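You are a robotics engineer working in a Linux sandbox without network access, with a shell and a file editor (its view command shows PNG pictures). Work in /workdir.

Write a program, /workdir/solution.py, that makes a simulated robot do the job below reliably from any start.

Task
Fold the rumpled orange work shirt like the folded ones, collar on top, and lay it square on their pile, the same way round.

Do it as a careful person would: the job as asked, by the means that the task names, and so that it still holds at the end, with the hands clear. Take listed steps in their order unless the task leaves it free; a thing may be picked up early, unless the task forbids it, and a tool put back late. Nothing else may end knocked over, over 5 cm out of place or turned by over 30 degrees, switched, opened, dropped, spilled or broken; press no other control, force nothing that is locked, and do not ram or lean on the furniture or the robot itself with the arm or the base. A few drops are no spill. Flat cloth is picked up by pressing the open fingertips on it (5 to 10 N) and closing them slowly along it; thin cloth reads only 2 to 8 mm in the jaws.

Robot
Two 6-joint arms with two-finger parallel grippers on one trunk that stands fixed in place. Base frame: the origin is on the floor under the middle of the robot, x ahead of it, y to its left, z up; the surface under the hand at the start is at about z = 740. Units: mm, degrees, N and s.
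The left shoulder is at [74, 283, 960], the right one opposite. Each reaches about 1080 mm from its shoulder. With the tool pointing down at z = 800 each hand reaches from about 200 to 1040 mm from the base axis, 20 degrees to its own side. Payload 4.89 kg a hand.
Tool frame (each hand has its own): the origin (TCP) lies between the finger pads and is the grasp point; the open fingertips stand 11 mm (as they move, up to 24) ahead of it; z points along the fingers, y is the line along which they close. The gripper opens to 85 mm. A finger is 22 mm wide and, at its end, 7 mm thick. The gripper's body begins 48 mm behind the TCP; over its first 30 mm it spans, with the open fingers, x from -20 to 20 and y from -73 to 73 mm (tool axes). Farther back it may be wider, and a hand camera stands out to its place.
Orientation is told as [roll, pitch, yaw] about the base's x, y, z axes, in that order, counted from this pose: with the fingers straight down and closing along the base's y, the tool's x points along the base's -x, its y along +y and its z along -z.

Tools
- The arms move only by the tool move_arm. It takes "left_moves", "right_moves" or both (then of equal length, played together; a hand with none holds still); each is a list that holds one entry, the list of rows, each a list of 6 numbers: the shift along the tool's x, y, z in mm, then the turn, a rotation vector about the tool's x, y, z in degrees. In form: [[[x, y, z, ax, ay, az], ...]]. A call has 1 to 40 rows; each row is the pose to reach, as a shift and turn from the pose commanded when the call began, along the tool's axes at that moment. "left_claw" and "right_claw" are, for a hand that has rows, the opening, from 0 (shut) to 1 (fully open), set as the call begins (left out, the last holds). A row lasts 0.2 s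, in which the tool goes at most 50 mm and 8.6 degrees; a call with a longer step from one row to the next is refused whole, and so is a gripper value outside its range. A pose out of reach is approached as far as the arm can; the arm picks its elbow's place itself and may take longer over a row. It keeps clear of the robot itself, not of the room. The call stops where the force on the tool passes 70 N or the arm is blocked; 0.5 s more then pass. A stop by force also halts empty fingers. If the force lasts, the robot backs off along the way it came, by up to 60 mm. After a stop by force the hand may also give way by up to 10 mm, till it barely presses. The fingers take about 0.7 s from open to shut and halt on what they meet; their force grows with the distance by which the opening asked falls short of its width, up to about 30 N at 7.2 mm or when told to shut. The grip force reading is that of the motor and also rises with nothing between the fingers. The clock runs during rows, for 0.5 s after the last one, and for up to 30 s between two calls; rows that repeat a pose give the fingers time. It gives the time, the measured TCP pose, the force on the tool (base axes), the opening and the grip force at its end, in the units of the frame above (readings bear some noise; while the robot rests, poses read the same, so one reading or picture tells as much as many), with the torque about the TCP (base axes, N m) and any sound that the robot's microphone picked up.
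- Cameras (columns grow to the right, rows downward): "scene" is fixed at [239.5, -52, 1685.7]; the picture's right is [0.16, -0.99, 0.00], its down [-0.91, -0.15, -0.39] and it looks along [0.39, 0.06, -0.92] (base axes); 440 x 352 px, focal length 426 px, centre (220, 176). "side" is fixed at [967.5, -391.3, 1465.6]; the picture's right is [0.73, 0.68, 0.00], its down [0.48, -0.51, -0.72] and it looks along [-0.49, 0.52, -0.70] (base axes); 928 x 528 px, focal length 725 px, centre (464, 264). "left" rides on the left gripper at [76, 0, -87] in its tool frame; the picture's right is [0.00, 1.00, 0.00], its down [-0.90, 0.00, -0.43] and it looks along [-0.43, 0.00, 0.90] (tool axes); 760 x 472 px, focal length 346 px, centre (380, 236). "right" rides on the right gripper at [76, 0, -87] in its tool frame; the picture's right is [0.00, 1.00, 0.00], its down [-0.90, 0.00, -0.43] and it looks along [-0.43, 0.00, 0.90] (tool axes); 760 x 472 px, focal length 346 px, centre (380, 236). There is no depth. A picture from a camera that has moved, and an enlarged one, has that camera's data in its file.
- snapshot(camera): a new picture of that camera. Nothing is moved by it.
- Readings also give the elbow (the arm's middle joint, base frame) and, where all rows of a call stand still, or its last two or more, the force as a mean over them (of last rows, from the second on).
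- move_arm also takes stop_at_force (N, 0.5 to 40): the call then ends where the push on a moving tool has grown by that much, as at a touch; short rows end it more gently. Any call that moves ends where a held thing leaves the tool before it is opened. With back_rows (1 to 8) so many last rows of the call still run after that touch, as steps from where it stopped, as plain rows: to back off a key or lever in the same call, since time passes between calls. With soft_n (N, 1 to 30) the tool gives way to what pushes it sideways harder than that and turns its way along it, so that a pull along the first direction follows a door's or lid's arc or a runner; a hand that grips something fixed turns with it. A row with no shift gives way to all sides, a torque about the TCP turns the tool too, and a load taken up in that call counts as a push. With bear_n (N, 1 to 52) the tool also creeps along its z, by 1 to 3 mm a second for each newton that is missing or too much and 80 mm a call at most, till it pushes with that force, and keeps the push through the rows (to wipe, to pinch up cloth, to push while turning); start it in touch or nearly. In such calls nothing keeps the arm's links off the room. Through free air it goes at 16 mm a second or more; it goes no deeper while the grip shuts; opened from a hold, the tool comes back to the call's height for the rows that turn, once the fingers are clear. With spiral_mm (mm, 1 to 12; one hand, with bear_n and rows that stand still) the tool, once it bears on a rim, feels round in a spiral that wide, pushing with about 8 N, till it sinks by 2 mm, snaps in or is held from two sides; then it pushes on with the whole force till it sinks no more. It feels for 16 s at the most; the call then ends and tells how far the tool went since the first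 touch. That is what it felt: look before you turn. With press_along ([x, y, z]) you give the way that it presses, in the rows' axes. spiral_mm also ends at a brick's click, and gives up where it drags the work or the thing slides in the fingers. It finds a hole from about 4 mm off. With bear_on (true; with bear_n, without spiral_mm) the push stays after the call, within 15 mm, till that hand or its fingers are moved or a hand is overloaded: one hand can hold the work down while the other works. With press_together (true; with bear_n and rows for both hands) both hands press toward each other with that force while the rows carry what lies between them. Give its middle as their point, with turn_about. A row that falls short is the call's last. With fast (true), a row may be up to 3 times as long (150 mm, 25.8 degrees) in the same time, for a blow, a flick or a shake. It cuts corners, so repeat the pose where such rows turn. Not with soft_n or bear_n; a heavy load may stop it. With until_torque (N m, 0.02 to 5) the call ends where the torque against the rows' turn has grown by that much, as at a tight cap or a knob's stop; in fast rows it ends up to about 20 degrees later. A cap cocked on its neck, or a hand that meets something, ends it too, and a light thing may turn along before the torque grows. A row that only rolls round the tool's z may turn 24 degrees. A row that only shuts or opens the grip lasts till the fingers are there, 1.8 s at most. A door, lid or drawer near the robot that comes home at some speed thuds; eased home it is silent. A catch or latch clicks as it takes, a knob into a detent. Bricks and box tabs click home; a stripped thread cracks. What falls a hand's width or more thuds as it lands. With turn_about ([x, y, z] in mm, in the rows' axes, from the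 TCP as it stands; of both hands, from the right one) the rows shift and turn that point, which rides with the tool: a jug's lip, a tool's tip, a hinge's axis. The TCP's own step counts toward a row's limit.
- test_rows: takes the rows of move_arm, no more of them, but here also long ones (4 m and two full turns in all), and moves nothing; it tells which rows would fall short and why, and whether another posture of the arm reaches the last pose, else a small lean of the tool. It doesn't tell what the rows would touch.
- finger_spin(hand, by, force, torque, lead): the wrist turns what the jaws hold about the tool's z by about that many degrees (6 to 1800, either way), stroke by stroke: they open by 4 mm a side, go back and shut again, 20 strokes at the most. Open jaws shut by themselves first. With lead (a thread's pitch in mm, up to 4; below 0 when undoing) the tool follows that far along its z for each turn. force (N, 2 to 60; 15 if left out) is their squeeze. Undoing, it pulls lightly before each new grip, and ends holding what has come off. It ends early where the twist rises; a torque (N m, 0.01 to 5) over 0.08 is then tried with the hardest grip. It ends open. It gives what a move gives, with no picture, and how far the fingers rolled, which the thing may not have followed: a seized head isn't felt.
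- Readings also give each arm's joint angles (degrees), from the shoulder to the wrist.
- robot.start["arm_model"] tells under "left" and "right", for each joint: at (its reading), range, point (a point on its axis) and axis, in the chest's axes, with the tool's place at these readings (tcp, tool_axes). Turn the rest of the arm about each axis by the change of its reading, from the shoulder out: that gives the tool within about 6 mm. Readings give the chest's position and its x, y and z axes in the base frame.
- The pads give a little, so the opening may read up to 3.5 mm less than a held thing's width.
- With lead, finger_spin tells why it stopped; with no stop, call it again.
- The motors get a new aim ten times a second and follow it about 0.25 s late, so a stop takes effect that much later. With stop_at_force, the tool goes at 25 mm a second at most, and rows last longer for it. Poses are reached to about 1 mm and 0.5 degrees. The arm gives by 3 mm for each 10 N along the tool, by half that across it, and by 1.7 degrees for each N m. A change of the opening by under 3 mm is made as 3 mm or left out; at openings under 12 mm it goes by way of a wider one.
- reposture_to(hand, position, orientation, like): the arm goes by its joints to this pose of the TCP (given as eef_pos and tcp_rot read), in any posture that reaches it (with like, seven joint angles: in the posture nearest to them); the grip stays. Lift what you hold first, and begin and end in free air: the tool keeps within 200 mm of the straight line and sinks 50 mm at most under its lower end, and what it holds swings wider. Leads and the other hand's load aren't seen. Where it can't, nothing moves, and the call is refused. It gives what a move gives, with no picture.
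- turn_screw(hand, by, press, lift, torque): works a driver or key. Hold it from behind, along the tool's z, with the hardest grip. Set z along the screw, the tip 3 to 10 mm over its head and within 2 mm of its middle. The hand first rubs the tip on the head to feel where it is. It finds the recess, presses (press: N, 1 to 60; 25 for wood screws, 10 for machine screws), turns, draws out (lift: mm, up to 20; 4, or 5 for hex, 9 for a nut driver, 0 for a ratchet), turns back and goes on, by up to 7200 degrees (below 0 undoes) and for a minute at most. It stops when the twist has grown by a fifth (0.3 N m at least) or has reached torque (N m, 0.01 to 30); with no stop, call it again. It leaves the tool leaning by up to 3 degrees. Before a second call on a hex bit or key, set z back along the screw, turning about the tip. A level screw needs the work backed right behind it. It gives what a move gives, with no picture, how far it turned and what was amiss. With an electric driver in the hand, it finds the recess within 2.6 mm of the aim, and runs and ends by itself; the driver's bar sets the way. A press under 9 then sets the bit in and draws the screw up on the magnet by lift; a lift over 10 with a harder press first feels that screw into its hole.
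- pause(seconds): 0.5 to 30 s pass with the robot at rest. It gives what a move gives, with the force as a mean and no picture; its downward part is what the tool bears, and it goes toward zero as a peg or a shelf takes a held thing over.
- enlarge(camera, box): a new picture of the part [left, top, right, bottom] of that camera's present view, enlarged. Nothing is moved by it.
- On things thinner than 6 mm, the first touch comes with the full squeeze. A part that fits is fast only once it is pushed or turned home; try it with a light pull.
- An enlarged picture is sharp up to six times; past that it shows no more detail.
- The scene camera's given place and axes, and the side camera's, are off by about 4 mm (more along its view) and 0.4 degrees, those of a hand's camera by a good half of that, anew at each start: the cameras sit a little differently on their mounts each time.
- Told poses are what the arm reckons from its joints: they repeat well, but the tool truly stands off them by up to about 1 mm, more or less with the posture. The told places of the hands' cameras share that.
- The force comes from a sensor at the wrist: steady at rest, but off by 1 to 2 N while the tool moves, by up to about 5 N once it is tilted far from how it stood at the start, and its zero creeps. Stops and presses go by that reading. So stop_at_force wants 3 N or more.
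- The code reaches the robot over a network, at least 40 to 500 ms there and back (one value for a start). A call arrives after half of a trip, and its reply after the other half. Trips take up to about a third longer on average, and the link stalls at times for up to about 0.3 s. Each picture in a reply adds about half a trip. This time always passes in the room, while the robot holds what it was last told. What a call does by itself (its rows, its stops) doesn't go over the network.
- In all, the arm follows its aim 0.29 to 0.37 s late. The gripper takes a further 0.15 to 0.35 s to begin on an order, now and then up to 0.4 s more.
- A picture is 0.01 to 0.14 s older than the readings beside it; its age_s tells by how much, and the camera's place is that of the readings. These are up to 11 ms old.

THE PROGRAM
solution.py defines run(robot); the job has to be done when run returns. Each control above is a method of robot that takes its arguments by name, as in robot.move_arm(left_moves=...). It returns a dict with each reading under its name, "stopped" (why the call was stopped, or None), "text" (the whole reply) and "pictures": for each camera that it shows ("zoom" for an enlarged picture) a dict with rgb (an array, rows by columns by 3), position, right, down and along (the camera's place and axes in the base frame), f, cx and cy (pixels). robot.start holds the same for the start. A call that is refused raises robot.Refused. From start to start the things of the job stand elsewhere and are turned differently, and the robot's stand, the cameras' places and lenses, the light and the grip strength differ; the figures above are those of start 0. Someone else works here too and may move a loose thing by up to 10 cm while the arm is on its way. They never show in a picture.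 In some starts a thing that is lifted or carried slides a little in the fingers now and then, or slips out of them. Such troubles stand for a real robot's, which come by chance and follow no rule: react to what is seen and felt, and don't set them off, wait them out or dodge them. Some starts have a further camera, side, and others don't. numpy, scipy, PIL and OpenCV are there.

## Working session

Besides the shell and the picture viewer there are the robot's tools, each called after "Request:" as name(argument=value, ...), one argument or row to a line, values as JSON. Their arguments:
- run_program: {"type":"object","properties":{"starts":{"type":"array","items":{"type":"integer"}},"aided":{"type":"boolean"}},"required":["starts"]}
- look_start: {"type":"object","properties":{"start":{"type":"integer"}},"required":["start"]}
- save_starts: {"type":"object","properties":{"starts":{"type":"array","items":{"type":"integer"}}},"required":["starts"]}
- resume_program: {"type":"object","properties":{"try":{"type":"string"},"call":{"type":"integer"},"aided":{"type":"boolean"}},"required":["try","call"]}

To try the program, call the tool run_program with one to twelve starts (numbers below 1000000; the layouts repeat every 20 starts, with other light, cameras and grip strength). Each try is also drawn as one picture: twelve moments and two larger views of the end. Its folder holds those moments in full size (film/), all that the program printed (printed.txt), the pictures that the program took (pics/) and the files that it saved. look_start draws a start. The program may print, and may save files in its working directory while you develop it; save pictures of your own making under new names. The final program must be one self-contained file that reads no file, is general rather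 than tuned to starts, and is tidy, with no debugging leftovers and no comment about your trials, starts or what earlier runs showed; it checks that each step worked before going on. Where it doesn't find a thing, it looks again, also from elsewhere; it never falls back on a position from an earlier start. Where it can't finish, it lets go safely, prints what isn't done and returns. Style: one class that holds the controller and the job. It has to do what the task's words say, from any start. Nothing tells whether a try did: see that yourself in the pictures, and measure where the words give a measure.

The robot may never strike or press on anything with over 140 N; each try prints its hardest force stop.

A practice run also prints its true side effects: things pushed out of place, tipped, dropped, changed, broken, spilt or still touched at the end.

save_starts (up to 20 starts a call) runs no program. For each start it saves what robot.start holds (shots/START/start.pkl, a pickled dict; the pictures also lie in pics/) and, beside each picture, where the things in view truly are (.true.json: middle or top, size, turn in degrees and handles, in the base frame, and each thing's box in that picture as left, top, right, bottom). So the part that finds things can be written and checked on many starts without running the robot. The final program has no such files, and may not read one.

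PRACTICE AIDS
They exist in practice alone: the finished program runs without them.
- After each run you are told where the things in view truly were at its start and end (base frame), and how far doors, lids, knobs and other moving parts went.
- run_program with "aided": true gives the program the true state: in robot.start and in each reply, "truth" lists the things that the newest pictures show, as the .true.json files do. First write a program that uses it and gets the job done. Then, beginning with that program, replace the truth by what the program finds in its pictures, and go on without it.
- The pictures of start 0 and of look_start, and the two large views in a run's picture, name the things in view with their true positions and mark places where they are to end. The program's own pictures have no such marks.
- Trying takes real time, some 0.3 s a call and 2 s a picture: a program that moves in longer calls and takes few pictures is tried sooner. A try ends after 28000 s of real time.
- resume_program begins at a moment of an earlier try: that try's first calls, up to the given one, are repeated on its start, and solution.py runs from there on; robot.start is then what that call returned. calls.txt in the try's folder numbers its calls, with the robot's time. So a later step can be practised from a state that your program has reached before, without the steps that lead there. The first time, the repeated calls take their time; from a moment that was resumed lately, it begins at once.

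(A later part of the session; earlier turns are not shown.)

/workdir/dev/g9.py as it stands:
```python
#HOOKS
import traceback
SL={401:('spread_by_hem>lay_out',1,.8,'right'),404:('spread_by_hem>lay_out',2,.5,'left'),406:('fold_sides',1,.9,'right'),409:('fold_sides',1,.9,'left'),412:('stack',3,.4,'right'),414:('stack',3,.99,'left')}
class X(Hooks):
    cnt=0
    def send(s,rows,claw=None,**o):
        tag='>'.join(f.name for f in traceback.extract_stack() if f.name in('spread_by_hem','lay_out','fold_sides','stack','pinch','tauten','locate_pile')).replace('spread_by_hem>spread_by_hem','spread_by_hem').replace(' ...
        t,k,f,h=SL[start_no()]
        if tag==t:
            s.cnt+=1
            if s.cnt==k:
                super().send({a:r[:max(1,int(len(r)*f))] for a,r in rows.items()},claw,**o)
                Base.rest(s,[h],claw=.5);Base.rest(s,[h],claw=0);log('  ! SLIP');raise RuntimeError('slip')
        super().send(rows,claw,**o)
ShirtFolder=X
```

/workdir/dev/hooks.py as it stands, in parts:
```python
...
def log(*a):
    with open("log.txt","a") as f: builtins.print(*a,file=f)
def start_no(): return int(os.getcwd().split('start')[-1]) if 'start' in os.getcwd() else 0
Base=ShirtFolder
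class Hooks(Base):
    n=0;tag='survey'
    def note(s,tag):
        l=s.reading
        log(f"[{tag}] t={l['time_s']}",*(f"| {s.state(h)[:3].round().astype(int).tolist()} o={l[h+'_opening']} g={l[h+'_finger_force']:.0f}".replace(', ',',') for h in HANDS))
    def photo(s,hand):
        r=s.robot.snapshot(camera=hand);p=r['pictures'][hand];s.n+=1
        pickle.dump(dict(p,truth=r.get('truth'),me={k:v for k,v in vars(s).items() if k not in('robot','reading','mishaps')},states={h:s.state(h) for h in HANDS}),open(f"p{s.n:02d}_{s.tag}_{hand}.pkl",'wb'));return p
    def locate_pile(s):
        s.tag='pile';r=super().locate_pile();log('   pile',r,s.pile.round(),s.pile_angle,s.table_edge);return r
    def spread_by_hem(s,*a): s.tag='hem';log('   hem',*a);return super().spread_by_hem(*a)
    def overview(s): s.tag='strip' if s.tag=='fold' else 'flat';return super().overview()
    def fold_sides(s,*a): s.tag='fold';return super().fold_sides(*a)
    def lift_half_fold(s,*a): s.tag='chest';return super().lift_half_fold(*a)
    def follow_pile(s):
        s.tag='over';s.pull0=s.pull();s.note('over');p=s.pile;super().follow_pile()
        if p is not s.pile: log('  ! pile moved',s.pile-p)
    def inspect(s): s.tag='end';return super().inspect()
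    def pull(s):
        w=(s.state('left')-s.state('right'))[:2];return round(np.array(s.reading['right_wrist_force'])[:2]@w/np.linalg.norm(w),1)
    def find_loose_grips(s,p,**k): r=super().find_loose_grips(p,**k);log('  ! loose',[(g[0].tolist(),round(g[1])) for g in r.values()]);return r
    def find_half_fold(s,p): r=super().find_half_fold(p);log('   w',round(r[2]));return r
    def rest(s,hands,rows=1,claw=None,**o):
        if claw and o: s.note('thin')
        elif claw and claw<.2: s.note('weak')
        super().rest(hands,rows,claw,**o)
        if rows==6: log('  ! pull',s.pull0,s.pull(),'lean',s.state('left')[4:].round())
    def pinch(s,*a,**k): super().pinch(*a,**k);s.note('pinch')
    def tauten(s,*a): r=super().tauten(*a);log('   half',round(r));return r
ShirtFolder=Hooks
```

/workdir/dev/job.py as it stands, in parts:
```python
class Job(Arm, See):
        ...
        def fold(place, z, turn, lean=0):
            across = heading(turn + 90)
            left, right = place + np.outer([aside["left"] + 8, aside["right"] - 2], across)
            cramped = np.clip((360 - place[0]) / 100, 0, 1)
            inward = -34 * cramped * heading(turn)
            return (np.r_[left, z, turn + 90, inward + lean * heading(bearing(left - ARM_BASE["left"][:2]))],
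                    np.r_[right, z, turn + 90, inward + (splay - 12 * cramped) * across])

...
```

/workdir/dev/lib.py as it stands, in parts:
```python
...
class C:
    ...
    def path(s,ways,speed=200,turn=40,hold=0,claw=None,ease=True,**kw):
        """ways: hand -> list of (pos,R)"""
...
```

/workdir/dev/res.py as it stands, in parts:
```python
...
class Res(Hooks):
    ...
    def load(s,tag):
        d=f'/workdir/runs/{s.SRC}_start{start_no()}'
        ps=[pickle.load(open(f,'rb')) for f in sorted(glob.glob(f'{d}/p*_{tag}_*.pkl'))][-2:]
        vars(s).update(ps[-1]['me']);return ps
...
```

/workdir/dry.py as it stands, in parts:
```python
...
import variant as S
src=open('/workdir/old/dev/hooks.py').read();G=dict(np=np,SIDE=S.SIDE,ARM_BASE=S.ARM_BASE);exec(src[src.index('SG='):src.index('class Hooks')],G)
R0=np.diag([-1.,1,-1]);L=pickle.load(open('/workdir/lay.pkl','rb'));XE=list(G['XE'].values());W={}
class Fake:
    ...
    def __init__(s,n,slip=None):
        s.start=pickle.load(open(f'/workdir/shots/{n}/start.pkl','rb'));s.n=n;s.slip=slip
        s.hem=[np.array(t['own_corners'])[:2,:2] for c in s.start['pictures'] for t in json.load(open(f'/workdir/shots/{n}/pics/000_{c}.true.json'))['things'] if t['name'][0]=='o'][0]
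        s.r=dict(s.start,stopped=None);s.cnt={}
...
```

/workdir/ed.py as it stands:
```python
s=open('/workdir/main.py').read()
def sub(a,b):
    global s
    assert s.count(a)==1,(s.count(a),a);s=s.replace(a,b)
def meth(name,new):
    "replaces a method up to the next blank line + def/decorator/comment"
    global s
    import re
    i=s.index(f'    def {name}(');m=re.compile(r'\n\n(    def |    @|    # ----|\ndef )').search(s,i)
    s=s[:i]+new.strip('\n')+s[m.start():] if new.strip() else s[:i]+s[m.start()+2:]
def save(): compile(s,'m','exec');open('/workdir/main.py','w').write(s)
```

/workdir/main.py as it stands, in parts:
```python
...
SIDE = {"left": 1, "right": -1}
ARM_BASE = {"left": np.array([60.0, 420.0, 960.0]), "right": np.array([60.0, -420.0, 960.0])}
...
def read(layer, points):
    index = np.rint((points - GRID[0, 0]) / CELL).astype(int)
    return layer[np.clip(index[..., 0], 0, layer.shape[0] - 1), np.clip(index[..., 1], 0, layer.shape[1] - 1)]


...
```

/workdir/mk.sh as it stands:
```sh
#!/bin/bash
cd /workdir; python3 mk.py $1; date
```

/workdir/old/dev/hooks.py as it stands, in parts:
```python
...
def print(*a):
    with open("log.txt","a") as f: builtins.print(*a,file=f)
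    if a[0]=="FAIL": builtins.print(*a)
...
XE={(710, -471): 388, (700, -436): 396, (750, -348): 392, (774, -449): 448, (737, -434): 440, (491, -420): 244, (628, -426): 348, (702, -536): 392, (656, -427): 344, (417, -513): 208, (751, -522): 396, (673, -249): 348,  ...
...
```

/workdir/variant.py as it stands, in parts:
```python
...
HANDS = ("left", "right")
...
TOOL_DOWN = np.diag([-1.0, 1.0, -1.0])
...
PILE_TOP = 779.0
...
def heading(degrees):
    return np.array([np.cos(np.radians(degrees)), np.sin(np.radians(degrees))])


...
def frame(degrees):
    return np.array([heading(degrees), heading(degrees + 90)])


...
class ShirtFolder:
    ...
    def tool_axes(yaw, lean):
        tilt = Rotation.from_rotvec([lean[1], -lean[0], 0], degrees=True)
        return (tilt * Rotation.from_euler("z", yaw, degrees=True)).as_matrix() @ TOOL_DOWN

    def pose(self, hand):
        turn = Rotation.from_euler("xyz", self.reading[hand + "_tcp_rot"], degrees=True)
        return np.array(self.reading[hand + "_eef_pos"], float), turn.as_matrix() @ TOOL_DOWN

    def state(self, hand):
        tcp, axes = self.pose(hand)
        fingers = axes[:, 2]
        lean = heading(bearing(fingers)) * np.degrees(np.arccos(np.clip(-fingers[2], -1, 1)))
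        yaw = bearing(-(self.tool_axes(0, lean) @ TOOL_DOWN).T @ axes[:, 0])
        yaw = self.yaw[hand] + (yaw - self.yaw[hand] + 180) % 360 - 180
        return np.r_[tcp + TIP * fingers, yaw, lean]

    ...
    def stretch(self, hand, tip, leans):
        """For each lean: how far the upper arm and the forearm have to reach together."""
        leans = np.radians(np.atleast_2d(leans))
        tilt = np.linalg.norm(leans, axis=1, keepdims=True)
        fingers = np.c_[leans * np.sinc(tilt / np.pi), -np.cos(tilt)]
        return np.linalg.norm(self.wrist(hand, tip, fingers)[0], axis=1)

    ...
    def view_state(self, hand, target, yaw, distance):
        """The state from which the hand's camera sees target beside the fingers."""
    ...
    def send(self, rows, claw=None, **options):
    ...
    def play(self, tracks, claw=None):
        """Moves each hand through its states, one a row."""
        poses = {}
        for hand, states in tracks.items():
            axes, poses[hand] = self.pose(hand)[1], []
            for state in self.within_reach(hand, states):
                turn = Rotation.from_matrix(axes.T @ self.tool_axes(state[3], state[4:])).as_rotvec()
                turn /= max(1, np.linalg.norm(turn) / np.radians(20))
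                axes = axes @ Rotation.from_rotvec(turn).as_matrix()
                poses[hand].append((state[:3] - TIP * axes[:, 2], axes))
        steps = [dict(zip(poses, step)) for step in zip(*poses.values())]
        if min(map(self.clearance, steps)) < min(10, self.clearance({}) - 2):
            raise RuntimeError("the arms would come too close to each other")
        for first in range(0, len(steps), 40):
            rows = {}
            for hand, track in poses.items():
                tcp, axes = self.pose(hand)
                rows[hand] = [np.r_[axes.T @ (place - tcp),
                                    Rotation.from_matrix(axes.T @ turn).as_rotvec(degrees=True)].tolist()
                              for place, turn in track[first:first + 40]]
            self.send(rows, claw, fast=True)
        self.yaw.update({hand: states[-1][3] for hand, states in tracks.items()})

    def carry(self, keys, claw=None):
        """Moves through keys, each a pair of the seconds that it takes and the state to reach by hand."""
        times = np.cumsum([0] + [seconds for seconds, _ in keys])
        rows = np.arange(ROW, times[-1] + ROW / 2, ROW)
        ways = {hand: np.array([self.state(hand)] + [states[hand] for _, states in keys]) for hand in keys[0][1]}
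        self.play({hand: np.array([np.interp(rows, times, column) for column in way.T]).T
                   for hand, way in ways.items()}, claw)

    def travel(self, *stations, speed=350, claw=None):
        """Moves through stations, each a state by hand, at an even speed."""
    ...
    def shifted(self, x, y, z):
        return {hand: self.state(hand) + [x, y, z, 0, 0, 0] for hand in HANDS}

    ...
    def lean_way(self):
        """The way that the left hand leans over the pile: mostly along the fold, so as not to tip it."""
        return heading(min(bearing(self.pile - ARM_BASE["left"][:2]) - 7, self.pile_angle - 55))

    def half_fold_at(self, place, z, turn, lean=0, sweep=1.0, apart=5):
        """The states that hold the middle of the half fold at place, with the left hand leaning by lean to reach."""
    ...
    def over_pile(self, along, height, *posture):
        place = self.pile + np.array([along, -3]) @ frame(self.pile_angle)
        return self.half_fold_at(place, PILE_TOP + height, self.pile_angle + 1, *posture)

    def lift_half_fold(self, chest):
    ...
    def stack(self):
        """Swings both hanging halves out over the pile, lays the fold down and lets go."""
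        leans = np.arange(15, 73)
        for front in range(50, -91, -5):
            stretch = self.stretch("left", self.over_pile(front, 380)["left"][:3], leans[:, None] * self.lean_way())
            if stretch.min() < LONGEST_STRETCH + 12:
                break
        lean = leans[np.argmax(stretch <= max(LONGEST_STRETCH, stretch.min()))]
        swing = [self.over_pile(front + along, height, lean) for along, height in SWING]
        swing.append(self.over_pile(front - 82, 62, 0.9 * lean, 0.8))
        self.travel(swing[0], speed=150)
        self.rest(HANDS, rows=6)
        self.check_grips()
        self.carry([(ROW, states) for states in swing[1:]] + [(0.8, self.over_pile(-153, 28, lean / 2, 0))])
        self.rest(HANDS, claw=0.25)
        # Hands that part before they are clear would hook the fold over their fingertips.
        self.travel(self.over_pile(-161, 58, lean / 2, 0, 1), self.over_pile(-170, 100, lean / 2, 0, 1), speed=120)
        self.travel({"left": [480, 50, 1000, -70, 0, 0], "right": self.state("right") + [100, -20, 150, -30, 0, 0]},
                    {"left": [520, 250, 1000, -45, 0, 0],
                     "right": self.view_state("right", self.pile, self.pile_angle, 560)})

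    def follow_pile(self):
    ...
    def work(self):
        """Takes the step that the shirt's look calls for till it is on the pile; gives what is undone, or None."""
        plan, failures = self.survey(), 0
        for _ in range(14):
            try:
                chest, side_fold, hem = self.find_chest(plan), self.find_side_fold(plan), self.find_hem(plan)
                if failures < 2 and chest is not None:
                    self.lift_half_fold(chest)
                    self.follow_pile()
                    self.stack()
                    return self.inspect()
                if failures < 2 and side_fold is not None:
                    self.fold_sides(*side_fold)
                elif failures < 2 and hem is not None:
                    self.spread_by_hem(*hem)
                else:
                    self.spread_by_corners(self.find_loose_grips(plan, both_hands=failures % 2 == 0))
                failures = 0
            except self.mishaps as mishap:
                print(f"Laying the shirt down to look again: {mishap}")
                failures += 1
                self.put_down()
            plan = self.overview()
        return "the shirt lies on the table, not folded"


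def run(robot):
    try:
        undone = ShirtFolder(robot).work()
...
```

```bash
cd /workdir && python3 - <<'E'
from ed import *
sub('''            self.send(rows, claw, fast=True)
        self.yaw.update({hand: states[-1][3] for hand, states in tracks.items()})
''','''            self.send(rows, claw, fast=True)
            for hand, (tcp, _) in steps[:first + 40][-1].items():
                if np.linalg.norm(self.pose(hand)[0] - tcp) > 60:
                    raise RuntimeError(f"the {hand} hand fell short of its way")
                self.yaw[hand] = tracks[hand][:first + 40][-1][3]
''')
sub('''        self.travel({"left": [480, 50, 1000, -70, 0, 0], "right": self.state("right") + [100, -20, 150, -30, 0, 0]},
                    {"left": [520, 250, 1000, -45, 0, 0],
                     "right": self.view_state("right", self.pile, self.pile_angle, 560)})
''','''
    def withdraw(self):
        """Takes the hands off the pile, first forward if they are close to the right shoulder."""
        clear = self.shifted(max(360 - self.state("left")[0], 0), 0, 30)
        self.travel(clear, {"left": [480, 50, 1000, -70, 0, 0], "right": clear["right"] + [60, -20, 120, -30, 0, 0]},
                    {"left": [520, 250, 1000, -45, 0, 0],
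                     "right": self.view_state("right", self.pile, self.pile_angle, 560)})
''')
sub('''                    self.stack()
                    return self.inspect()
''','''                    self.stack()
                    break
''')
sub('''            plan = self.overview()
        return "the shirt lies on the table, not folded"
''','''            plan = self.overview()
        else:
            return "the shirt lies on the table, not folded"
        self.withdraw()
        return self.inspect()
''')
save()
E
cat > dev/g12.py <<'E'
#HOOKS
import itertools
class Ghost:
    class Refused(Exception): pass
    def __init__(s,r): s.start=dict(r);s.r=dict(r);s.path=[]
    def move_arm(s,**a):
        s.r=dict(s.r,stopped=None);P={};n=len(a.get('left_moves',a.get('right_moves'))[0])
        for h in HANDS:
            M=np.array(a.get(h+'_moves',[[[0]*6]*n])[0],float)
            R=Rotation.from_euler('xyz',s.r[h+'_tcp_rot'],degrees=True).as_matrix()@TOOL_DOWN
            P[h]=[(s.r[h+'_eef_pos']+R@m[:3],R@Rotation.from_rotvec(m[3:],degrees=True).as_matrix()) for m in M]
            s.r[h+'_eef_pos']=P[h][-1][0];s.r[h+'_tcp_rot']=Rotation.from_matrix(P[h][-1][1]@TOOL_DOWN).as_euler('xyz',degrees=True);s.r[h+'_opening']=5
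        if a.get('fast'): s.path.append(list(zip(P['left'],P['right'])))
        return s.r
def run(robot):
    m=Base(robot);m.held=dict(left=60,right=-58);c=np.array([667,143.])
    top=m.half_fold_at(c-[40,30],1165,-78)
    m.travel({'left':top['left']+[0,100,0,30,0,0],'right':top['right']+[0,-200,0,-30,0,0]},top)
    def test(path):
        rows={}
        for i,h in enumerate(HANDS):
            t,A=m.pose(h);rows[h+'_moves']=[[np.r_[A.T@(p[i][0]-t),Rotation.from_matrix(A.T@p[i][1]).as_rotvec(degrees=True)].tolist() for p in path]]
        try: return robot.test_rows(**rows)['text'].replace('\n',' / ').replace(' hand would fall short','').replace('; another posture of the arm reaches the last pose','')[:170]
        except robot.Refused as e: return 'REF '+str(e)[:100]
    seen=set()
    for x,y,a in itertools.product((390,430,500,600,720,780,820),(-570,-520,-420,-310,-210),(-16,0,16)):
        G=Ghost(m.reading);g=Base(G);g.yaw=dict(m.yaw);g.held=m.held;g.pile,g.pile_angle=np.array([x,y],float),a
        try:
            g.carry([(1.2,g.half_fold_at((c+g.pile)/2+[-20,100],1200,-30)),(1.6,g.over_pile(-130,410))]);g.stack();g.withdraw()
        except RuntimeError as e: log(x,y,a,'OWN',len(G.path),e);continue
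        P=G.path;first=P[0]+P[1][-1:]+P[2]+P[3];second=P[0][5::8]+P[3][-1:]+P[4]
        for k,p in(('A',first),('B',second)):
            t=test(p[:40])
            if 'short' in t or 'REF' in t or t not in seen: log(x,y,a,k,len(p),t)
            seen.add(t)
E
./mk.sh g0 && python3 dry.py "range(20)" && ./mk.sh g12
```

```text
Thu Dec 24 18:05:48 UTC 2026
lift_half_fold:703 {'clear': ((40, 'w2', 'tool'), 19, 9)}
stack:721 {'clear': ((40, 'w2', 'upper'), 7, 2), 'D': (-811, 7, 5)}
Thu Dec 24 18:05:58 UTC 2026
```

Request:
run_program(
  starts=[7009],
  aided=true,
)

```text
start 7009: the program ran to its end; ended at 93 s after 203 calls; force stops 0; side effects: none; picture: runs/050_start7009/film.png
truly, at the start (base frame, mm): orange work shirt middle [469.0, 8.0, 759.0], its own corners (two of the hem, then the upper outer ends) [[781.0, 226.0, 742.0], [674.0, -253.0, 742.0], [389.0, -133.0, 741.0], [300.0, 204.0, 741.0]], the middle of its top edge [308.0, -119.0, 747.0], 52% lying open; folded work shirt middle [417.0, -513.0, 769.0], turned -92.0 degrees; folded work shirt middle [423.0, -512.0, 749.0], turned -94.0 degrees
truly, at the end (base frame, mm): orange work shirt middle [469.0, 8.0, 759.0], its own corners (two of the hem, then the upper outer ends) [[781.0, 226.0, 742.0], [674.0, -253.0, 742.0], [389.0, -133.0, 741.0], [300.0, 204.0, 741.0]], the middle of its top edge [308.0, -119.0, 747.0], 52% lying open
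```

```bash
cd /workdir && d=$(ls -d runs/* | tail -1); wc -l $d/log.txt; cut -c1-190 $d/log.txt | head -70
```

```text
49 runs/050_start7009/log.txt
390 -570 -16 A 33 left: row 30, 31, 32 (row 30: the arm would meet the other arm; short by 8.0 mm and 0.0 degrees) / right: row 31, 32 (row 31: the arm would meet the other arm; short by 8
390 -570 -16 B 19 left: row 3 (row 3: the arm would meet the other arm; short by 95.0 mm and 8.0 degrees) / right: row 3 (row 3: the arm would meet the other arm; short by 80.0 mm and 4.0 
390 -570 0 A 33 every row is in reach
390 -570 16 OWN 3 the arms would come too close to each other
390 -520 -16 A 33 left: row 29, 30, 31 (row 29: the arm would meet the other arm; short by 17.0 mm and 7.0 degrees) / right: row 30, 31 (row 30: the arm would meet the other arm; short by 
390 -520 -16 B 19 left: row 3 (row 3: the arm would meet the other arm; short by 130.0 mm and 9.0 degrees) / right: row 3 (row 3: the arm would meet the other arm; short by 122.0 mm and 5.
390 -520 0 A 33 left: row 31 (row 31: the arm would meet the other arm; short by 9.0 mm and 0.0 degrees) / right: row 31 (row 31: the arm would meet the other arm; short by 9.0 mm and 0.
390 -520 0 B 20 left: row 3 (row 3: the arm would meet the other arm; short by 37.0 mm and 2.0 degrees) / right: row 3 (row 3: the arm would meet the other arm; short by 28.0 mm and 1.0 
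390 -520 16 A 33 left: row 32, 33 (row 32: the arm would meet the other arm; short by 11.0 mm and 0.0 degrees) / right: row 33 (row 33: the arm would meet the other arm; short by 12.0 mm 
390 -520 16 B 21 left: row 3 (row 3: the arm would meet the other arm; short by 79.0 mm and 5.0 degrees) / right: row 3 (row 3: the arm would meet the other arm; short by 80.0 mm and 4.0 
390 -420 -16 A 33 left: row 30, 31, 32, 33 (row 30: the arm would meet the other arm; short by 12.0 mm and 0.0 degrees) / right: row 33 (row 33: the arm would meet the other arm; short by 
390 -420 -16 B 17 left: row 3 (row 3: the arm would meet the other arm; short by 129.0 mm and 7.0 degrees) / right: row 3 (row 3: the arm would meet the other arm; short by 109.0 mm and 5.
390 -420 0 A 33 left: row 28, 29, 30, 31, 32 (row 28: the arm would meet the other arm; short by 5.0 mm and 2.0 degrees) / right: row 31, 32 (row 31: the arm would meet the other arm; sh
390 -420 0 B 19 left: row 3 (row 3: the arm would meet the other arm; short by 125.0 mm and 7.0 degrees) / right: row 3 (row 3: the arm would meet the other arm; short by 124.0 mm and 6.
390 -420 16 A 33 left: row 31, 32 (row 31: the arm would meet the other arm; short by 4.0 mm and 0.0 degrees) / right: row 32 (row 32: the arm would meet the other arm; short by 12.0 mm a
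390 -420 16 B 19 left: row 3 (row 3: the arm would meet the other arm; short by 39.0 mm and 2.0 degrees) / right: row 3 (row 3: the arm would meet the other arm; short by 32.0 mm and 1.0 
390 -310 -16 A 33 right: row 30, 31, 32, 33 (row 30: the arm would meet the robot's body; short by 5.0 mm and 0.0 degrees; no clear posture reaches the last pose from here; it does with th
390 -310 -16 B 16 right: row 3, 4 (row 3: the arm would meet the robot's body; short by 98.0 mm and 4.0 degrees)
390 -310 0 A 33 left: row 32, 33 (row 32: the arm would meet the other arm; short by 4.0 mm and 0.0 degrees) / right: row 33 (row 33: the arm would meet the other arm; short by 11.0 mm a
390 -310 0 B 17 left: row 3 (row 3: the arm would meet the other arm; short by 68.0 mm and 3.0 degrees) / right: row 3 (row 3: the arm would meet the other arm; short by 56.0 mm and 3.0 
390 -310 16 A 33 left: row 31, 32 (row 31: the arm would meet the other arm; short by 19.0 mm and 0.0 degrees) / right: row 32 (row 32: the arm would meet the other arm; short by 13.0 mm 
390 -310 16 B 18 left: row 3 (row 3: the arm would meet the other arm; short by 107.0 mm and 6.0 degrees) / right: row 3 (row 3: the arm would meet the other arm; short by 80.0 mm and 4.0
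430 -570 16 A 33 left: row 17, 29, 30, 31, 32 (row 17: the arm would meet the other arm; short by 14.0 mm and 1.0 degrees)
430 -520 -16 A 33 left: row 32, 33 (row 32: the arm would meet the other arm; short by 12.0 mm and 1.0 degrees)
430 -520 -16 B 19 left: row 3 (row 3: the arm would meet the other arm; short by 47.0 mm and 4.0 degrees) / right: row 3 (row 3: the arm would meet the other arm; short by 32.0 mm and 2.0 
430 -520 16 A 33 left: row 17 (row 17: the arm would meet the other arm; short by 6.0 mm and 0.0 degrees)
430 -420 0 A 33 left: row 32, 33 (row 32: the arm would meet the other arm; short by 17.0 mm and 1.0 degrees)
430 -420 0 B 18 left: row 3 (row 3: the arm would meet the other arm; short by 63.0 mm and 4.0 degrees)
500 -570 0 A 33 left: row 29, 30, 31, 32, 33 (row 29: the arm would meet the other arm; short by 8.0 mm and 2.0 degrees)
500 -570 16 OWN 0 the arms would come too close to each other
500 -520 16 OWN 2 the arms would come too close to each other
720 -570 16 OWN 2 the arms would come too close to each other
780 -570 -16 A 33 left: row 14, 16, 20, 21, 22, 23 (row 14: joint 3 at its end (1 is at the shoulder); short by 5.0 mm and 1.0 degrees)
780 -570 -16 B 17 left: row 2 (row 2: joint 3 at its end (1 is at the shoulder); short by 5.0 mm and 1.0 degrees)
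780 -570 0 A 33 left: row 14, 16, 17, 20, 21, 22, 23 (row 14: joint 3 at its end (1 is at the shoulder); short by 24.0 mm and 2.0 degrees)
780 -570 0 B 18 left: row 2, 3 (row 2: joint 3 at its end (1 is at the shoulder); short by 32.0 mm and 4.0 degrees)
780 -570 16 A 33 left: row 14, 15, 16, 17, 18, 19, 20, 21, 22, 23, 24, 25, 26, 27, 28, 29, 30, 31, 32, 33 (row 14: joint 3 at its end (1 is at the shoulder); short by 59.0 mm and 7.0 degr
780 -570 16 B 18 left: row 2, 3, 4 (row 2: joint 3 at its end (1 is at the shoulder); short by 78.0 mm and 10.0 degrees)
780 -520 16 A 33 left: row 16, 21 (row 16: joint 3 at its end (1 is at the shoulder); short by 19.0 mm and 0.0 degrees)
820 -570 -16 A 33 left: row 14, 15, 16, 17, 20, 21, 22, 23, 24 (row 14: joint 3 at its end (1 is at the shoulder); short by 36.0 mm and 4.0 degrees)
820 -570 -16 B 17 left: row 2, 3 (row 2: joint 3 at its end (1 is at the shoulder); short by 47.0 mm and 7.0 degrees)
820 -570 0 A 33 left: row 14, 15, 16, 17, 20, 21, 22, 23, 24, 28, 29, 30, 31 (row 14: joint 3 at its end (1 is at the shoulder); short by 55.0 mm and 6.0 degrees)
820 -570 0 B 18 left: row 2, 3 (row 2: joint 3 at its end (1 is at the shoulder); short by 76.0 mm and 10.0 degrees)
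820 -570 16 A 33 left: row 13, 14, 15, 16, 17, 18, 19, 20, 21, 22, 23, 24, 25, 26, 27, 28, 29, 30, 31, 32, 33 (row 13: joint 3 at its end (1 is at the shoulder); short by 27.0 mm and 3.0 
820 -570 16 B 19 left: row 2, 3, 4, 5 (row 2: joint 3 at its end (1 is at the shoulder); short by 123.0 mm and 16.0 degrees)
820 -520 -16 A 33 left: row 16, 20, 21, 22 (row 16: joint 3 at its end (1 is at the shoulder); short by 22.0 mm and 0.0 degrees)
820 -520 0 A 33 left: row 16, 21, 22 (row 16: joint 3 at its end (1 is at the shoulder); short by 22.0 mm and 0.0 degrees)
820 -520 16 A 33 left: row 14, 15, 16, 17, 20, 21, 22, 23 (row 14: joint 3 at its end (1 is at the shoulder); short by 30.0 mm and 3.0 degrees)
820 -520 16 B 18 left: row 2, 3 (row 2: joint 3 at its end (1 is at the shoulder); short by 36.0 mm and 5.0 degrees)
```

```bash
cd /workdir && python3 - <<'E'
import pickle,json,numpy as np
L=pickle.load(open('lay.pkl','rb'))
src=open('old/dev/hooks.py').read();print(src[src.index('SG='):src.index('class Hooks')])
G=dict(np=np);import main as S;G.update(SIDE=S.SIDE,ARM_BASE=S.ARM_BASE);exec(src[src.index('SG='):src.index('class Hooks')],G);XE=list(G['XE'].values())
for n in range(20):
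    st=pickle.load(open(f'shots/{n}/start.pkl','rb'))
    t=[t for c in st['pictures'] for t in json.load(open(f'shots/{n}/pics/000_{c}.true.json'))['things'] if t['name'][0]=='o'][0]
    c=np.array(L[n]['c'][:2]);print(n,c.round(),round(L[n]['a']),'edge',XE[n],'pile-edge',round(c[0]-XE[n]),'shirt',t['centre'][:2],'shirt-edge',t['centre'][0]-XE[n],'dy',round(c[1]-t['centre'][1]))
E
grep -n "def withdraw" -A8 main.py
```

```text
SG=SIDE;BASE={h:b[:2] for h,b in ARM_BASE.items()}
XE={(710, -471): 388, (700, -436): 396, (750, -348): 392, (774, -449): 448, (737, -434): 440, (491, -420): 244, (628, -426): 348, (702, -536): 392, (656, -427): 344, (417, -513): 208, (751, -522): 396, (673, -249): 348, (629, -480): 344, (650, -423): 392, (575, -339): 344, (622, -498): 284, (645, -483): 388, (723, -419): 388, (565, -294): 200, (693, -502): 456}
Q6={'left':0,'right':0}
def links(h,p,R):
    s=SG[h];z=R[:,2];b=np.r_[BASE[h],960.];w2=p-242*z;d=w2-b
    ph=np.arctan2(d[1],d[0])+s*np.arcsin(min(1,134/np.hypot(d[0],d[1])))
    e=np.array([np.cos(ph),np.sin(ph),0]);n=np.array([-e[1],e[0],0])
    l=np.cross(z,n);sq5=np.linalg.norm(l);l/=sq5;wa=w2-100*l;w1=wa+s*134*n
    r,hh=(w1-b)@e,w1[2]-960;D=np.hypot(r,hh)
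    a=np.arctan2(hh,r)+np.arccos(np.clip((425**2+D*D-392**2)/(2*425*D),-1,1))
    el=b+425*(e*np.cos(a)+[0,0,np.sin(a)]);o=-s*n
    cam=p+R@[76,0,-87]
    q6=np.degrees(np.arctan2(R[:,1]@l,R[:,0]@l*-1));Q6[h]=max(Q6[h],abs(q6))
    return D,np.degrees(np.arcsin(min(sq5,1))),dict(upper=(b+138*o,el+138*o,58),elbow=(el,el+165*o,60),fore=(el+7*o,w1+7*o,45),w1=(w1-22*o,wa,42),w2=(wa-22*l,w2,42),tool=(w2-22*z,p-80*z,42),fing=(p-80*z,p+5*z,25),cam=(p-87*z,cam,20))
def segd(a,b,c,d):
    t=np.linspace(0,1,12)[:,None];P=a+(b-a)*t;v=d-c
    u=np.clip((P-c)@v/(v@v),0,1)[:,None]
    return np.linalg.norm(P-c-u*v,axis=1).min()
def clear(pl,pr):
    Dl,ql,A=links('left',*pl);Dr,qr,B=links('right',*pr)
    m=min((segd(a[0],a[1],b[0],b[1])-a[2]-b[2],i,j) for i,a in A.items() for j,b in B.items())
    low=min(min(a[0][2],a[1][2])-a[2] for X in(A,B) for k,a in X.items() if k not in('fing','cam','tool'))
    own=min(segd(*X[i][:2],*X['upper'][:2])-X[i][2]-58 for X in(A,B) for i in('tool','fing','cam','w2'))
    return round(m[0]),m[1],m[2],round(Dl),round(Dr),round(min(ql,qr)),round(low-740),round(own)

0 [ 710. -471.] -7 edge 388 pile-edge 322 shirt [629.0, 27.0] shirt-edge 241.0 dy -498
1 [ 700. -436.] -2 edge 396 pile-edge 304 shirt [612.0, 82.0] shirt-edge 216.0 dy -518
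2 [ 750. -348.] -14 edge 392 pile-edge 358 shirt [598.0, 104.0] shirt-edge 206.0 dy -452
3 [ 774. -449.] -8 edge 448 pile-edge 326 shirt [665.0, 62.0] shirt-edge 217.0 dy -511
4 [ 737. -434.] 7 edge 440 pile-edge 297 shirt [682.0, 51.0] shirt-edge 242.0 dy -485
5 [ 491. -420.] -7 edge 244 pile-edge 247 shirt [525.0, 53.0] shirt-edge 281.0 dy -473
6 [ 628. -426.] 2 edge 348 pile-edge 280 shirt [597.0, 43.0] shirt-edge 249.0 dy -469
7 [ 702. -536.] 12 edge 392 pile-edge 310 shirt [607.0, -21.0] shirt-edge 215.0 dy -515
8 [ 656. -427.] 15 edge 344 pile-edge 312 shirt [592.0, 70.0] shirt-edge 248.0 dy -497
9 [ 417. -513.] -2 edge 208 pile-edge 209 shirt [469.0, 8.0] shirt-edge 261.0 dy -521
10 [ 751. -522.] 5 edge 396 pile-edge 355 shirt [636.0, -46.0] shirt-edge 240.0 dy -476
11 [ 673. -249.] 6 edge 348 pile-edge 325 shirt [621.0, 242.0] shirt-edge 273.0 dy -491
12 [ 629. -480.] 16 edge 344 pile-edge 285 shirt [613.0, 48.0] shirt-edge 269.0 dy -528
13 [ 650. -423.] -2 edge 392 pile-edge 258 shirt [597.0, 82.0] shirt-edge 205.0 dy -505
14 [ 575. -339.] 6 edge 344 pile-edge 231 shirt [545.0, 156.0] shirt-edge 201.0 dy -495
15 [ 622. -498.] 5 edge 284 pile-edge 338 shirt [562.0, -14.0] shirt-edge 278.0 dy -484
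16 [ 645. -483.] -9 edge 388 pile-edge 257 shirt [603.0, -23.0] shirt-edge 215.0 dy -460
17 [ 723. -419.] 7 edge 388 pile-edge 335 shirt [641.0, 93.0] shirt-edge 253.0 dy -512
18 [ 565. -294.] 10 edge 200 pile-edge 365 shirt [466.0, 215.0] shirt-edge 266.0 dy -509
19 [ 693. -502.] -11 edge 456 pile-edge 237 shirt [671.0, -4.0] shirt-edge 215.0 dy -498
726:    def withdraw(self):
727-        """Takes the hands off the pile, first forward if they are close to the right shoulder."""
728-        clear = self.shifted(max(360 - self.state("left")[0], 0), 0, 30)
729-        self.travel(clear, {"left": [480, 50, 1000, -70, 0, 0], "right": clear["right"] + [60, -20, 120, -30, 0, 0]},
730-                    {"left": [520, 250, 1000, -45, 0, 0],
731-                     "right": self.view_state("right", self.pile, self.pile_angle, 560)})
732-
733-    def follow_pile(self):
734-        """Looks past the hanging strip at the pile's far part, in case it has been moved meanwhile."""
```

```bash
cd /workdir && cat > t15.py <<'E'
import pickle,numpy as np,itertools,main as S
src=open('old/dev/hooks.py').read();G=dict(np=np,SIDE=S.SIDE,ARM_BASE=S.ARM_BASE);exec(src[src.index('SG='):src.index('class Hooks')],G)
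class R:
    class Refused(Exception): pass
    start=pickle.load(open('shots/9/start.pkl','rb'))
F=S.ShirtFolder(R);F.held=dict(left=60,right=-58)
def cl(st):
    P=[]
    for h in S.HANDS:
        A=F.tool_axes(st[h][3],st[h][4:]);P.append((st[h][:3]-S.TIP*A[:,2],A))
    return G['clear'](*P)[:3]
for x,y,a in [(408,-518,-1),(430,-570,16),(430,-520,16),(430,-420,0),(430,-520,-16),(500,-570,0),(500,-570,16),(500,-520,16),(600,-520,16),(720,-570,16),(695,-536,12),(622,-480,16)]:
    F.pile,F.pile_angle=np.array([x,y],float),a
    leans=np.arange(15,73)
    for front in range(50,-91,-5):
        s=F.stretch('left',F.over_pile(front,380)['left'][:3],leans[:,None]*F.lean_way())
        if s.min()<807: break
    lean=leans[np.argmax(s<=max(795,s.min()))]
    print(x,y,a,front,lean,*[cl(F.over_pile(*k)) for k in[(-130,410),(front-205,362,lean),(front-165,362,lean),(-153,28,lean/2,0),(-170,100,lean/2,0,1),(-125,100,lean/2,0,1)]])
E
python3 t15.py | tr -d "',"
```

```text
408 -518 -1 50 38 (76 w2 elbow) (54 cam upper) (77 cam upper) (63 w2 upper) (43 cam upper) (63 w2 upper)
430 -570 16 50 46 (23 w2 upper) (31 w2 upper) (23 w2 upper) (22 w2 upper) (26 w2 upper) (12 w2 upper)
430 -520 16 50 36 (33 w2 elbow) (46 cam upper) (44 w2 upper) (34 w2 upper) (40 w2 upper) (27 w2 upper)
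430 -420 0 50 23 (89 fing fing) (90 fing fing) (90 fing fing) (78 tool upper) (58 fing upper) (78 tool upper)
430 -520 -16 50 45 (93 w2 elbow) (89 w2 elbow) (84 w2 elbow) (74 tool upper) (59 tool upper) (68 w2 upper)
500 -570 0 50 62 (40 w2 elbow) (34 w2 upper) (52 w1 upper) (17 w2 upper) (23 w2 upper) (22 w2 upper)
500 -570 16 50 55 (2 tool elbow) (-4 w2 upper) (23 w2 upper) (-17 w2 upper) (-10 w2 upper) (0 w2 upper)
500 -520 16 50 43 (17 w2 elbow) (14 w2 upper) (40 w2 upper) (-4 w2 upper) (4 w2 upper) (14 w2 upper)
600 -520 16 50 57 (79 w2 elbow) (71 w2 upper) (99 fing fing) (67 w2 upper) (49 w2 upper) (84 fing fing)
720 -570 16 -90 72 (101 fing fing) (5 tool upper) (40 tool upper) (98 fing fing) (91 fing fing) (91 fing fing)
695 -536 12 -30 72 (100 fing fing) (64 w2 upper) (100 w2 upper) (94 fing fing) (86 fing fing) (87 fing fing)
622 -480 16 50 51 (95 fing fing) (97 tool elbow) (97 fing fing) (91 fing fing) (77 w2 upper) (83 fing fing)
```

```bash
cd /workdir && python3 - <<'E'
from ed import *
sub('''        # Hands that part before they are clear would hook the fold over their fingertips.
        self.travel(self.over_pile(-161, 58, lean / 2, 0, 1), self.over_pile(-170, 100, lean / 2, 0, 1), speed=120)
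''','''        # The fingers slide out nearly lengthwise: if they parted before they are clear, they would hook the fold.
        slant = -np.radians(14 + self.state("right")[4:] @ heading(self.pile_angle))
        self.travel(*(self.over_pile(-153 + slant * rise, 28 + rise, lean / 2, 0, 1) for rise in (30, 72)), speed=120)
''')
save()
import pickle,glob,cv2,numpy as np
ims=[]
for d in sorted(glob.glob('runs/048_*')):
    p=pickle.load(open(glob.glob(d+'/*_over_right.pkl')[0],'rb'));im=p['rgb'][0:330,200:560,::-1].copy();cv2.putText(im,d[-4:],(4,22),0,.7,(255,255,255),2);ims.append(im)
cv2.imwrite('m.png',np.vstack([np.hstack(ims[i:i+4]) for i in range(0,12,4)]))
E
```

```text
(no output)
```

View /workdir/m.png

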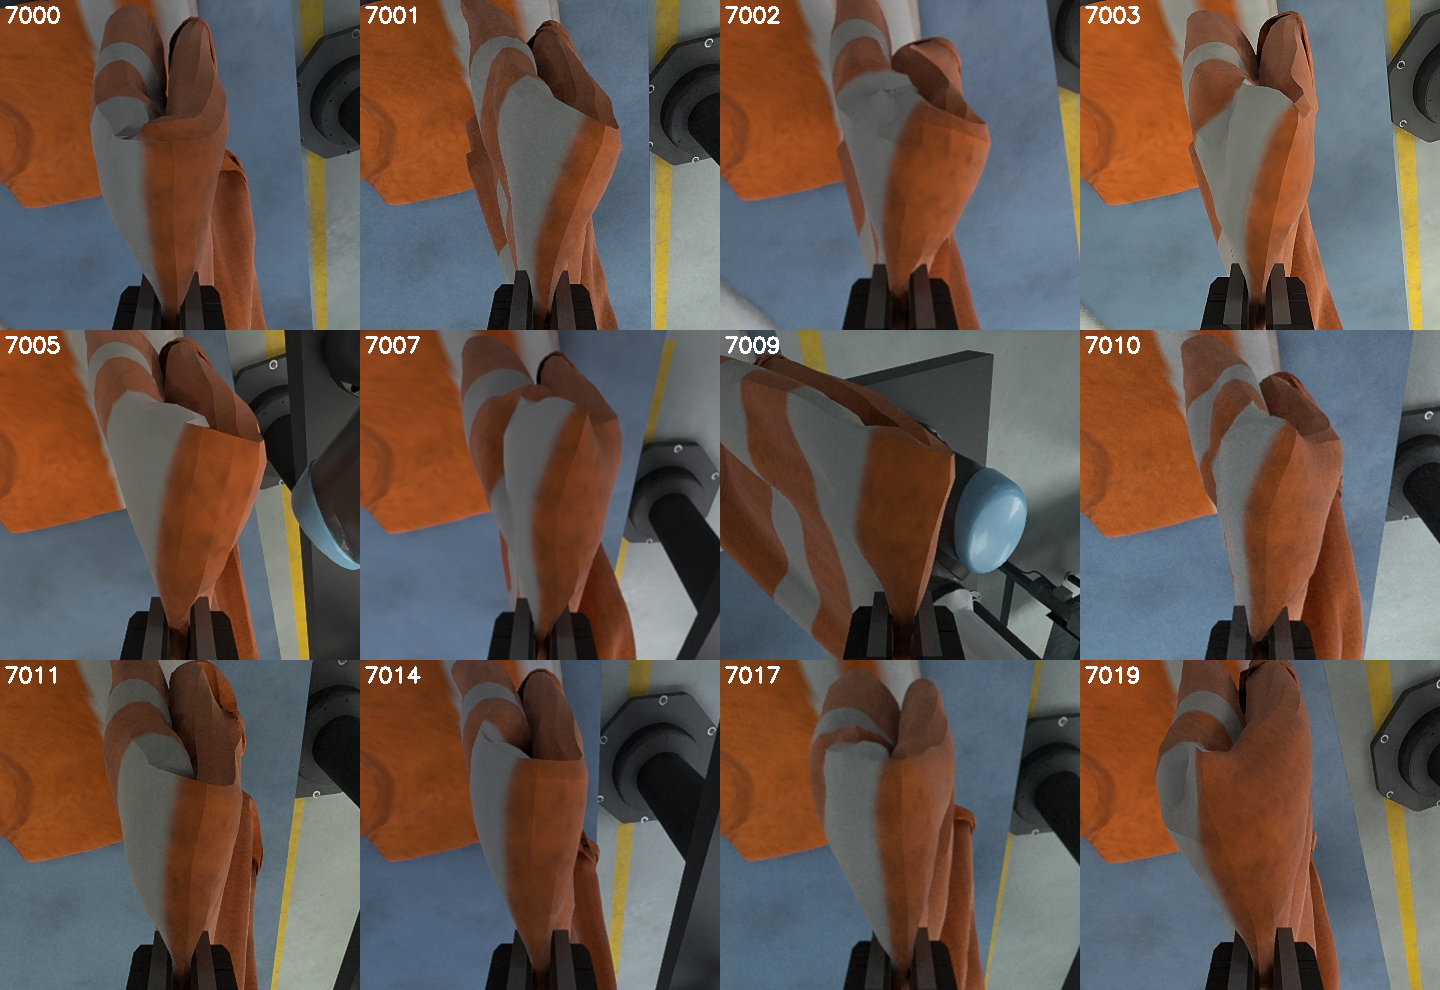

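```bash
cd /workdir && grep -n "slant" main.py && python3 tr.py 039 | cut -c1-60; python3 tr.py 040 | cut -c1-60; grep -n "pile_angle + \|lean / 7\|apart \* SIDE" old/main039.py old/main040.py main.py | cut -c1-170
```

```text
724:        slant = -np.radians(14 + self.state("right")[4:] @ heading(self.pile_angle))
725:        self.travel(*(self.over_pile(-153 + slant * rise, 28 + rise, lean / 2, 0, 1) for rise in (30, 72)), speed=120)
lean 23 555514 L14 mid  -13   5 top  170   1 turn -1.3
lean 38 333309 L 9 mid  -14   1 top  168  -2 turn -0.8
lean 45 240006 L 6 mid  -16   2 top  171  -8 turn -2.9
lean 52 480012 L12 mid  -16   7 top  165   5 turn -0.6
lean 59 777717 L17 mid   -9   1 top  171 -11 turn -3.8
lean 61 888815 L15 mid  -11   3 top  170   4 turn  0.4
lean 64  12341 L 1 mid  -12 -10 top  167 -22 turn -3.8
lean 72  77703 L 3 mid  -13   7 top  172  -6 turn -4.2
lean 72 620016 L16 mid  -11  -1 top  173   0 turn  0.3
lean 72   5000 L 0 mid  -13 -11 top  168 -12 turn -0.3
lean 72 150004 L 4 mid   -9  -1 top  172  -7 turn -1.9
lean 72 999903 L 3 mid  -16 -11 top  157 -21 turn -3.4
3 [-14.2 -12.1] 2.2
4 [ 6.6 -2.9] 5.6
5 [169.7 168.2] 4.3
6 [ 2.7 -9.4] 7.7
7 [-1.2 -2.1] 1.6
lean 17   6018 L18 mid  -13   0 top  167 -11 turn -3.6
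lean 47   6008 L 8 mid  -13   6 top  169  16 turn  3.2
lean 53   6012 L12 mid  -12   2 top  167  -5 turn -2.4
lean 62   6001 L 1 mid  -11  10 top  169  21 turn  3.6
lean 64   6015 L15 mid  -14   4 top  170  -9 turn -4.1
lean 72   6027 L 7 mid   -9  14 top  176  22 turn  2.3
lean 72   6019 L19 mid  -17   5 top  167  16 turn  3.5
lean 72   6003 L 3 mid  -17   8 top  166   9 turn  0.5
lean 72   6007 L 7 mid  -17   7 top  175   4 turn -0.9
lean 72   6000 L 0 mid  -13  15 top  169  26 turn  3.5
lean 72   6010 L10 mid  -20   3 top  165   9 turn  1.8
lean 72   6004 L 4 mid  -15   8 top  171   4 turn -1.1
3 [-11.8 -14.8] 2.8
4 [0.3 7.9] 3.5
5 [166.6 169.8] 3.0
6 [-7.8 11.4] 10.0
7 [-2.6  1.1] 2.5
old/main039.py:580:            _, centre, angle = self.match_folded(plan, self.pile, self.pile_angle + np.arange(-40, 41, 4), 160, 8)
old/main039.py:668:                spot = place + (held[hand] + 1 + apart * SIDE[hand]) * across
old/main039.py:718:        _, centre, angle = self.match_folded(plan, self.pile, self.pile_angle + np.arange(-20, 21, 2), 120, 4)
old/main040.py:582:            _, centre, angle = self.match_folded(plan, self.pile, self.pile_angle + np.arange(-40, 41, 4), 160, 8)
old/main040.py:671:                spot = place + (held[hand] + apart * SIDE[hand] + lean / 7 - 4) * across
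old/main040.py:678:            return fold(self.pile + along * heading(self.pile_angle), PILE_TOP + height, self.pile_angle + 1.5, *posture)
old/main040.py:721:        _, centre, angle = self.match_folded(plan, self.pile, self.pile_angle + np.arange(-20, 21, 2), 120, 4)
main.py:585:            _, centre, angle = self.match_folded(plan, self.pile, self.pile_angle + np.arange(-40, 41, 4), 160, 8)
main.py:677:            spot = place + (self.held[hand] + apart * SIDE[hand]) * across
main.py:685:        return self.half_fold_at(place, PILE_TOP + height, self.pile_angle + 1, *posture)
main.py:739:        _, centre, angle = self.match_folded(plan, self.pile, self.pile_angle + np.arange(-20, 21, 2), 120, 4)
```

```bash
cd /workdir && python3 - <<'E'
from ed import *
sub('''        place = self.pile + np.array([along, -3]) @ frame(self.pile_angle)
        return self.half_fold_at(place, PILE_TOP + height, self.pile_angle + 1, *posture)
''','''        """The half fold over the pile, aimed a little to the left, since the collar falls a little to the right."""
        place = self.pile + np.array([along, -3]) @ frame(self.pile_angle)
        return self.half_fold_at(place, PILE_TOP + height, self.pile_angle + 2 - self.allowance / 9, *posture)
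''')
save()
s=open('dev/g9.py').read()
s=s.replace("412:('stack',3,.4,'right'),414:('stack',3,.99,'left')}","412:('lift_half_fold',3,.4,'right'),414:('lift_half_fold',3,.99,'left')}").replace("'fold_sides','stack','pinch'","'fold_sides','lift_half_fold','pinch'").replace("replace('stack>stack','stack')","replace('lift_half_fold>lift_half_fold','lift_half_fold')").replace("SL[start_no()]","SL.get(start_no(),(None,)*4)")
open('dev/g9.py','w').write(s)
E
./mk.sh g0 && C=1 python3 dry.py "range(20)" && ./mk.sh g9
```

```text
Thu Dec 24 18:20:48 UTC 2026
lift_half_fold:704 {'clear': ((40, 'w2', 'tool'), 19, 9)}
stack:722 {'clear': ((40, 'w2', 'upper'), 7, 2), 'D': (-811, 7, 5)}
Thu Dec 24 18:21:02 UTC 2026
```

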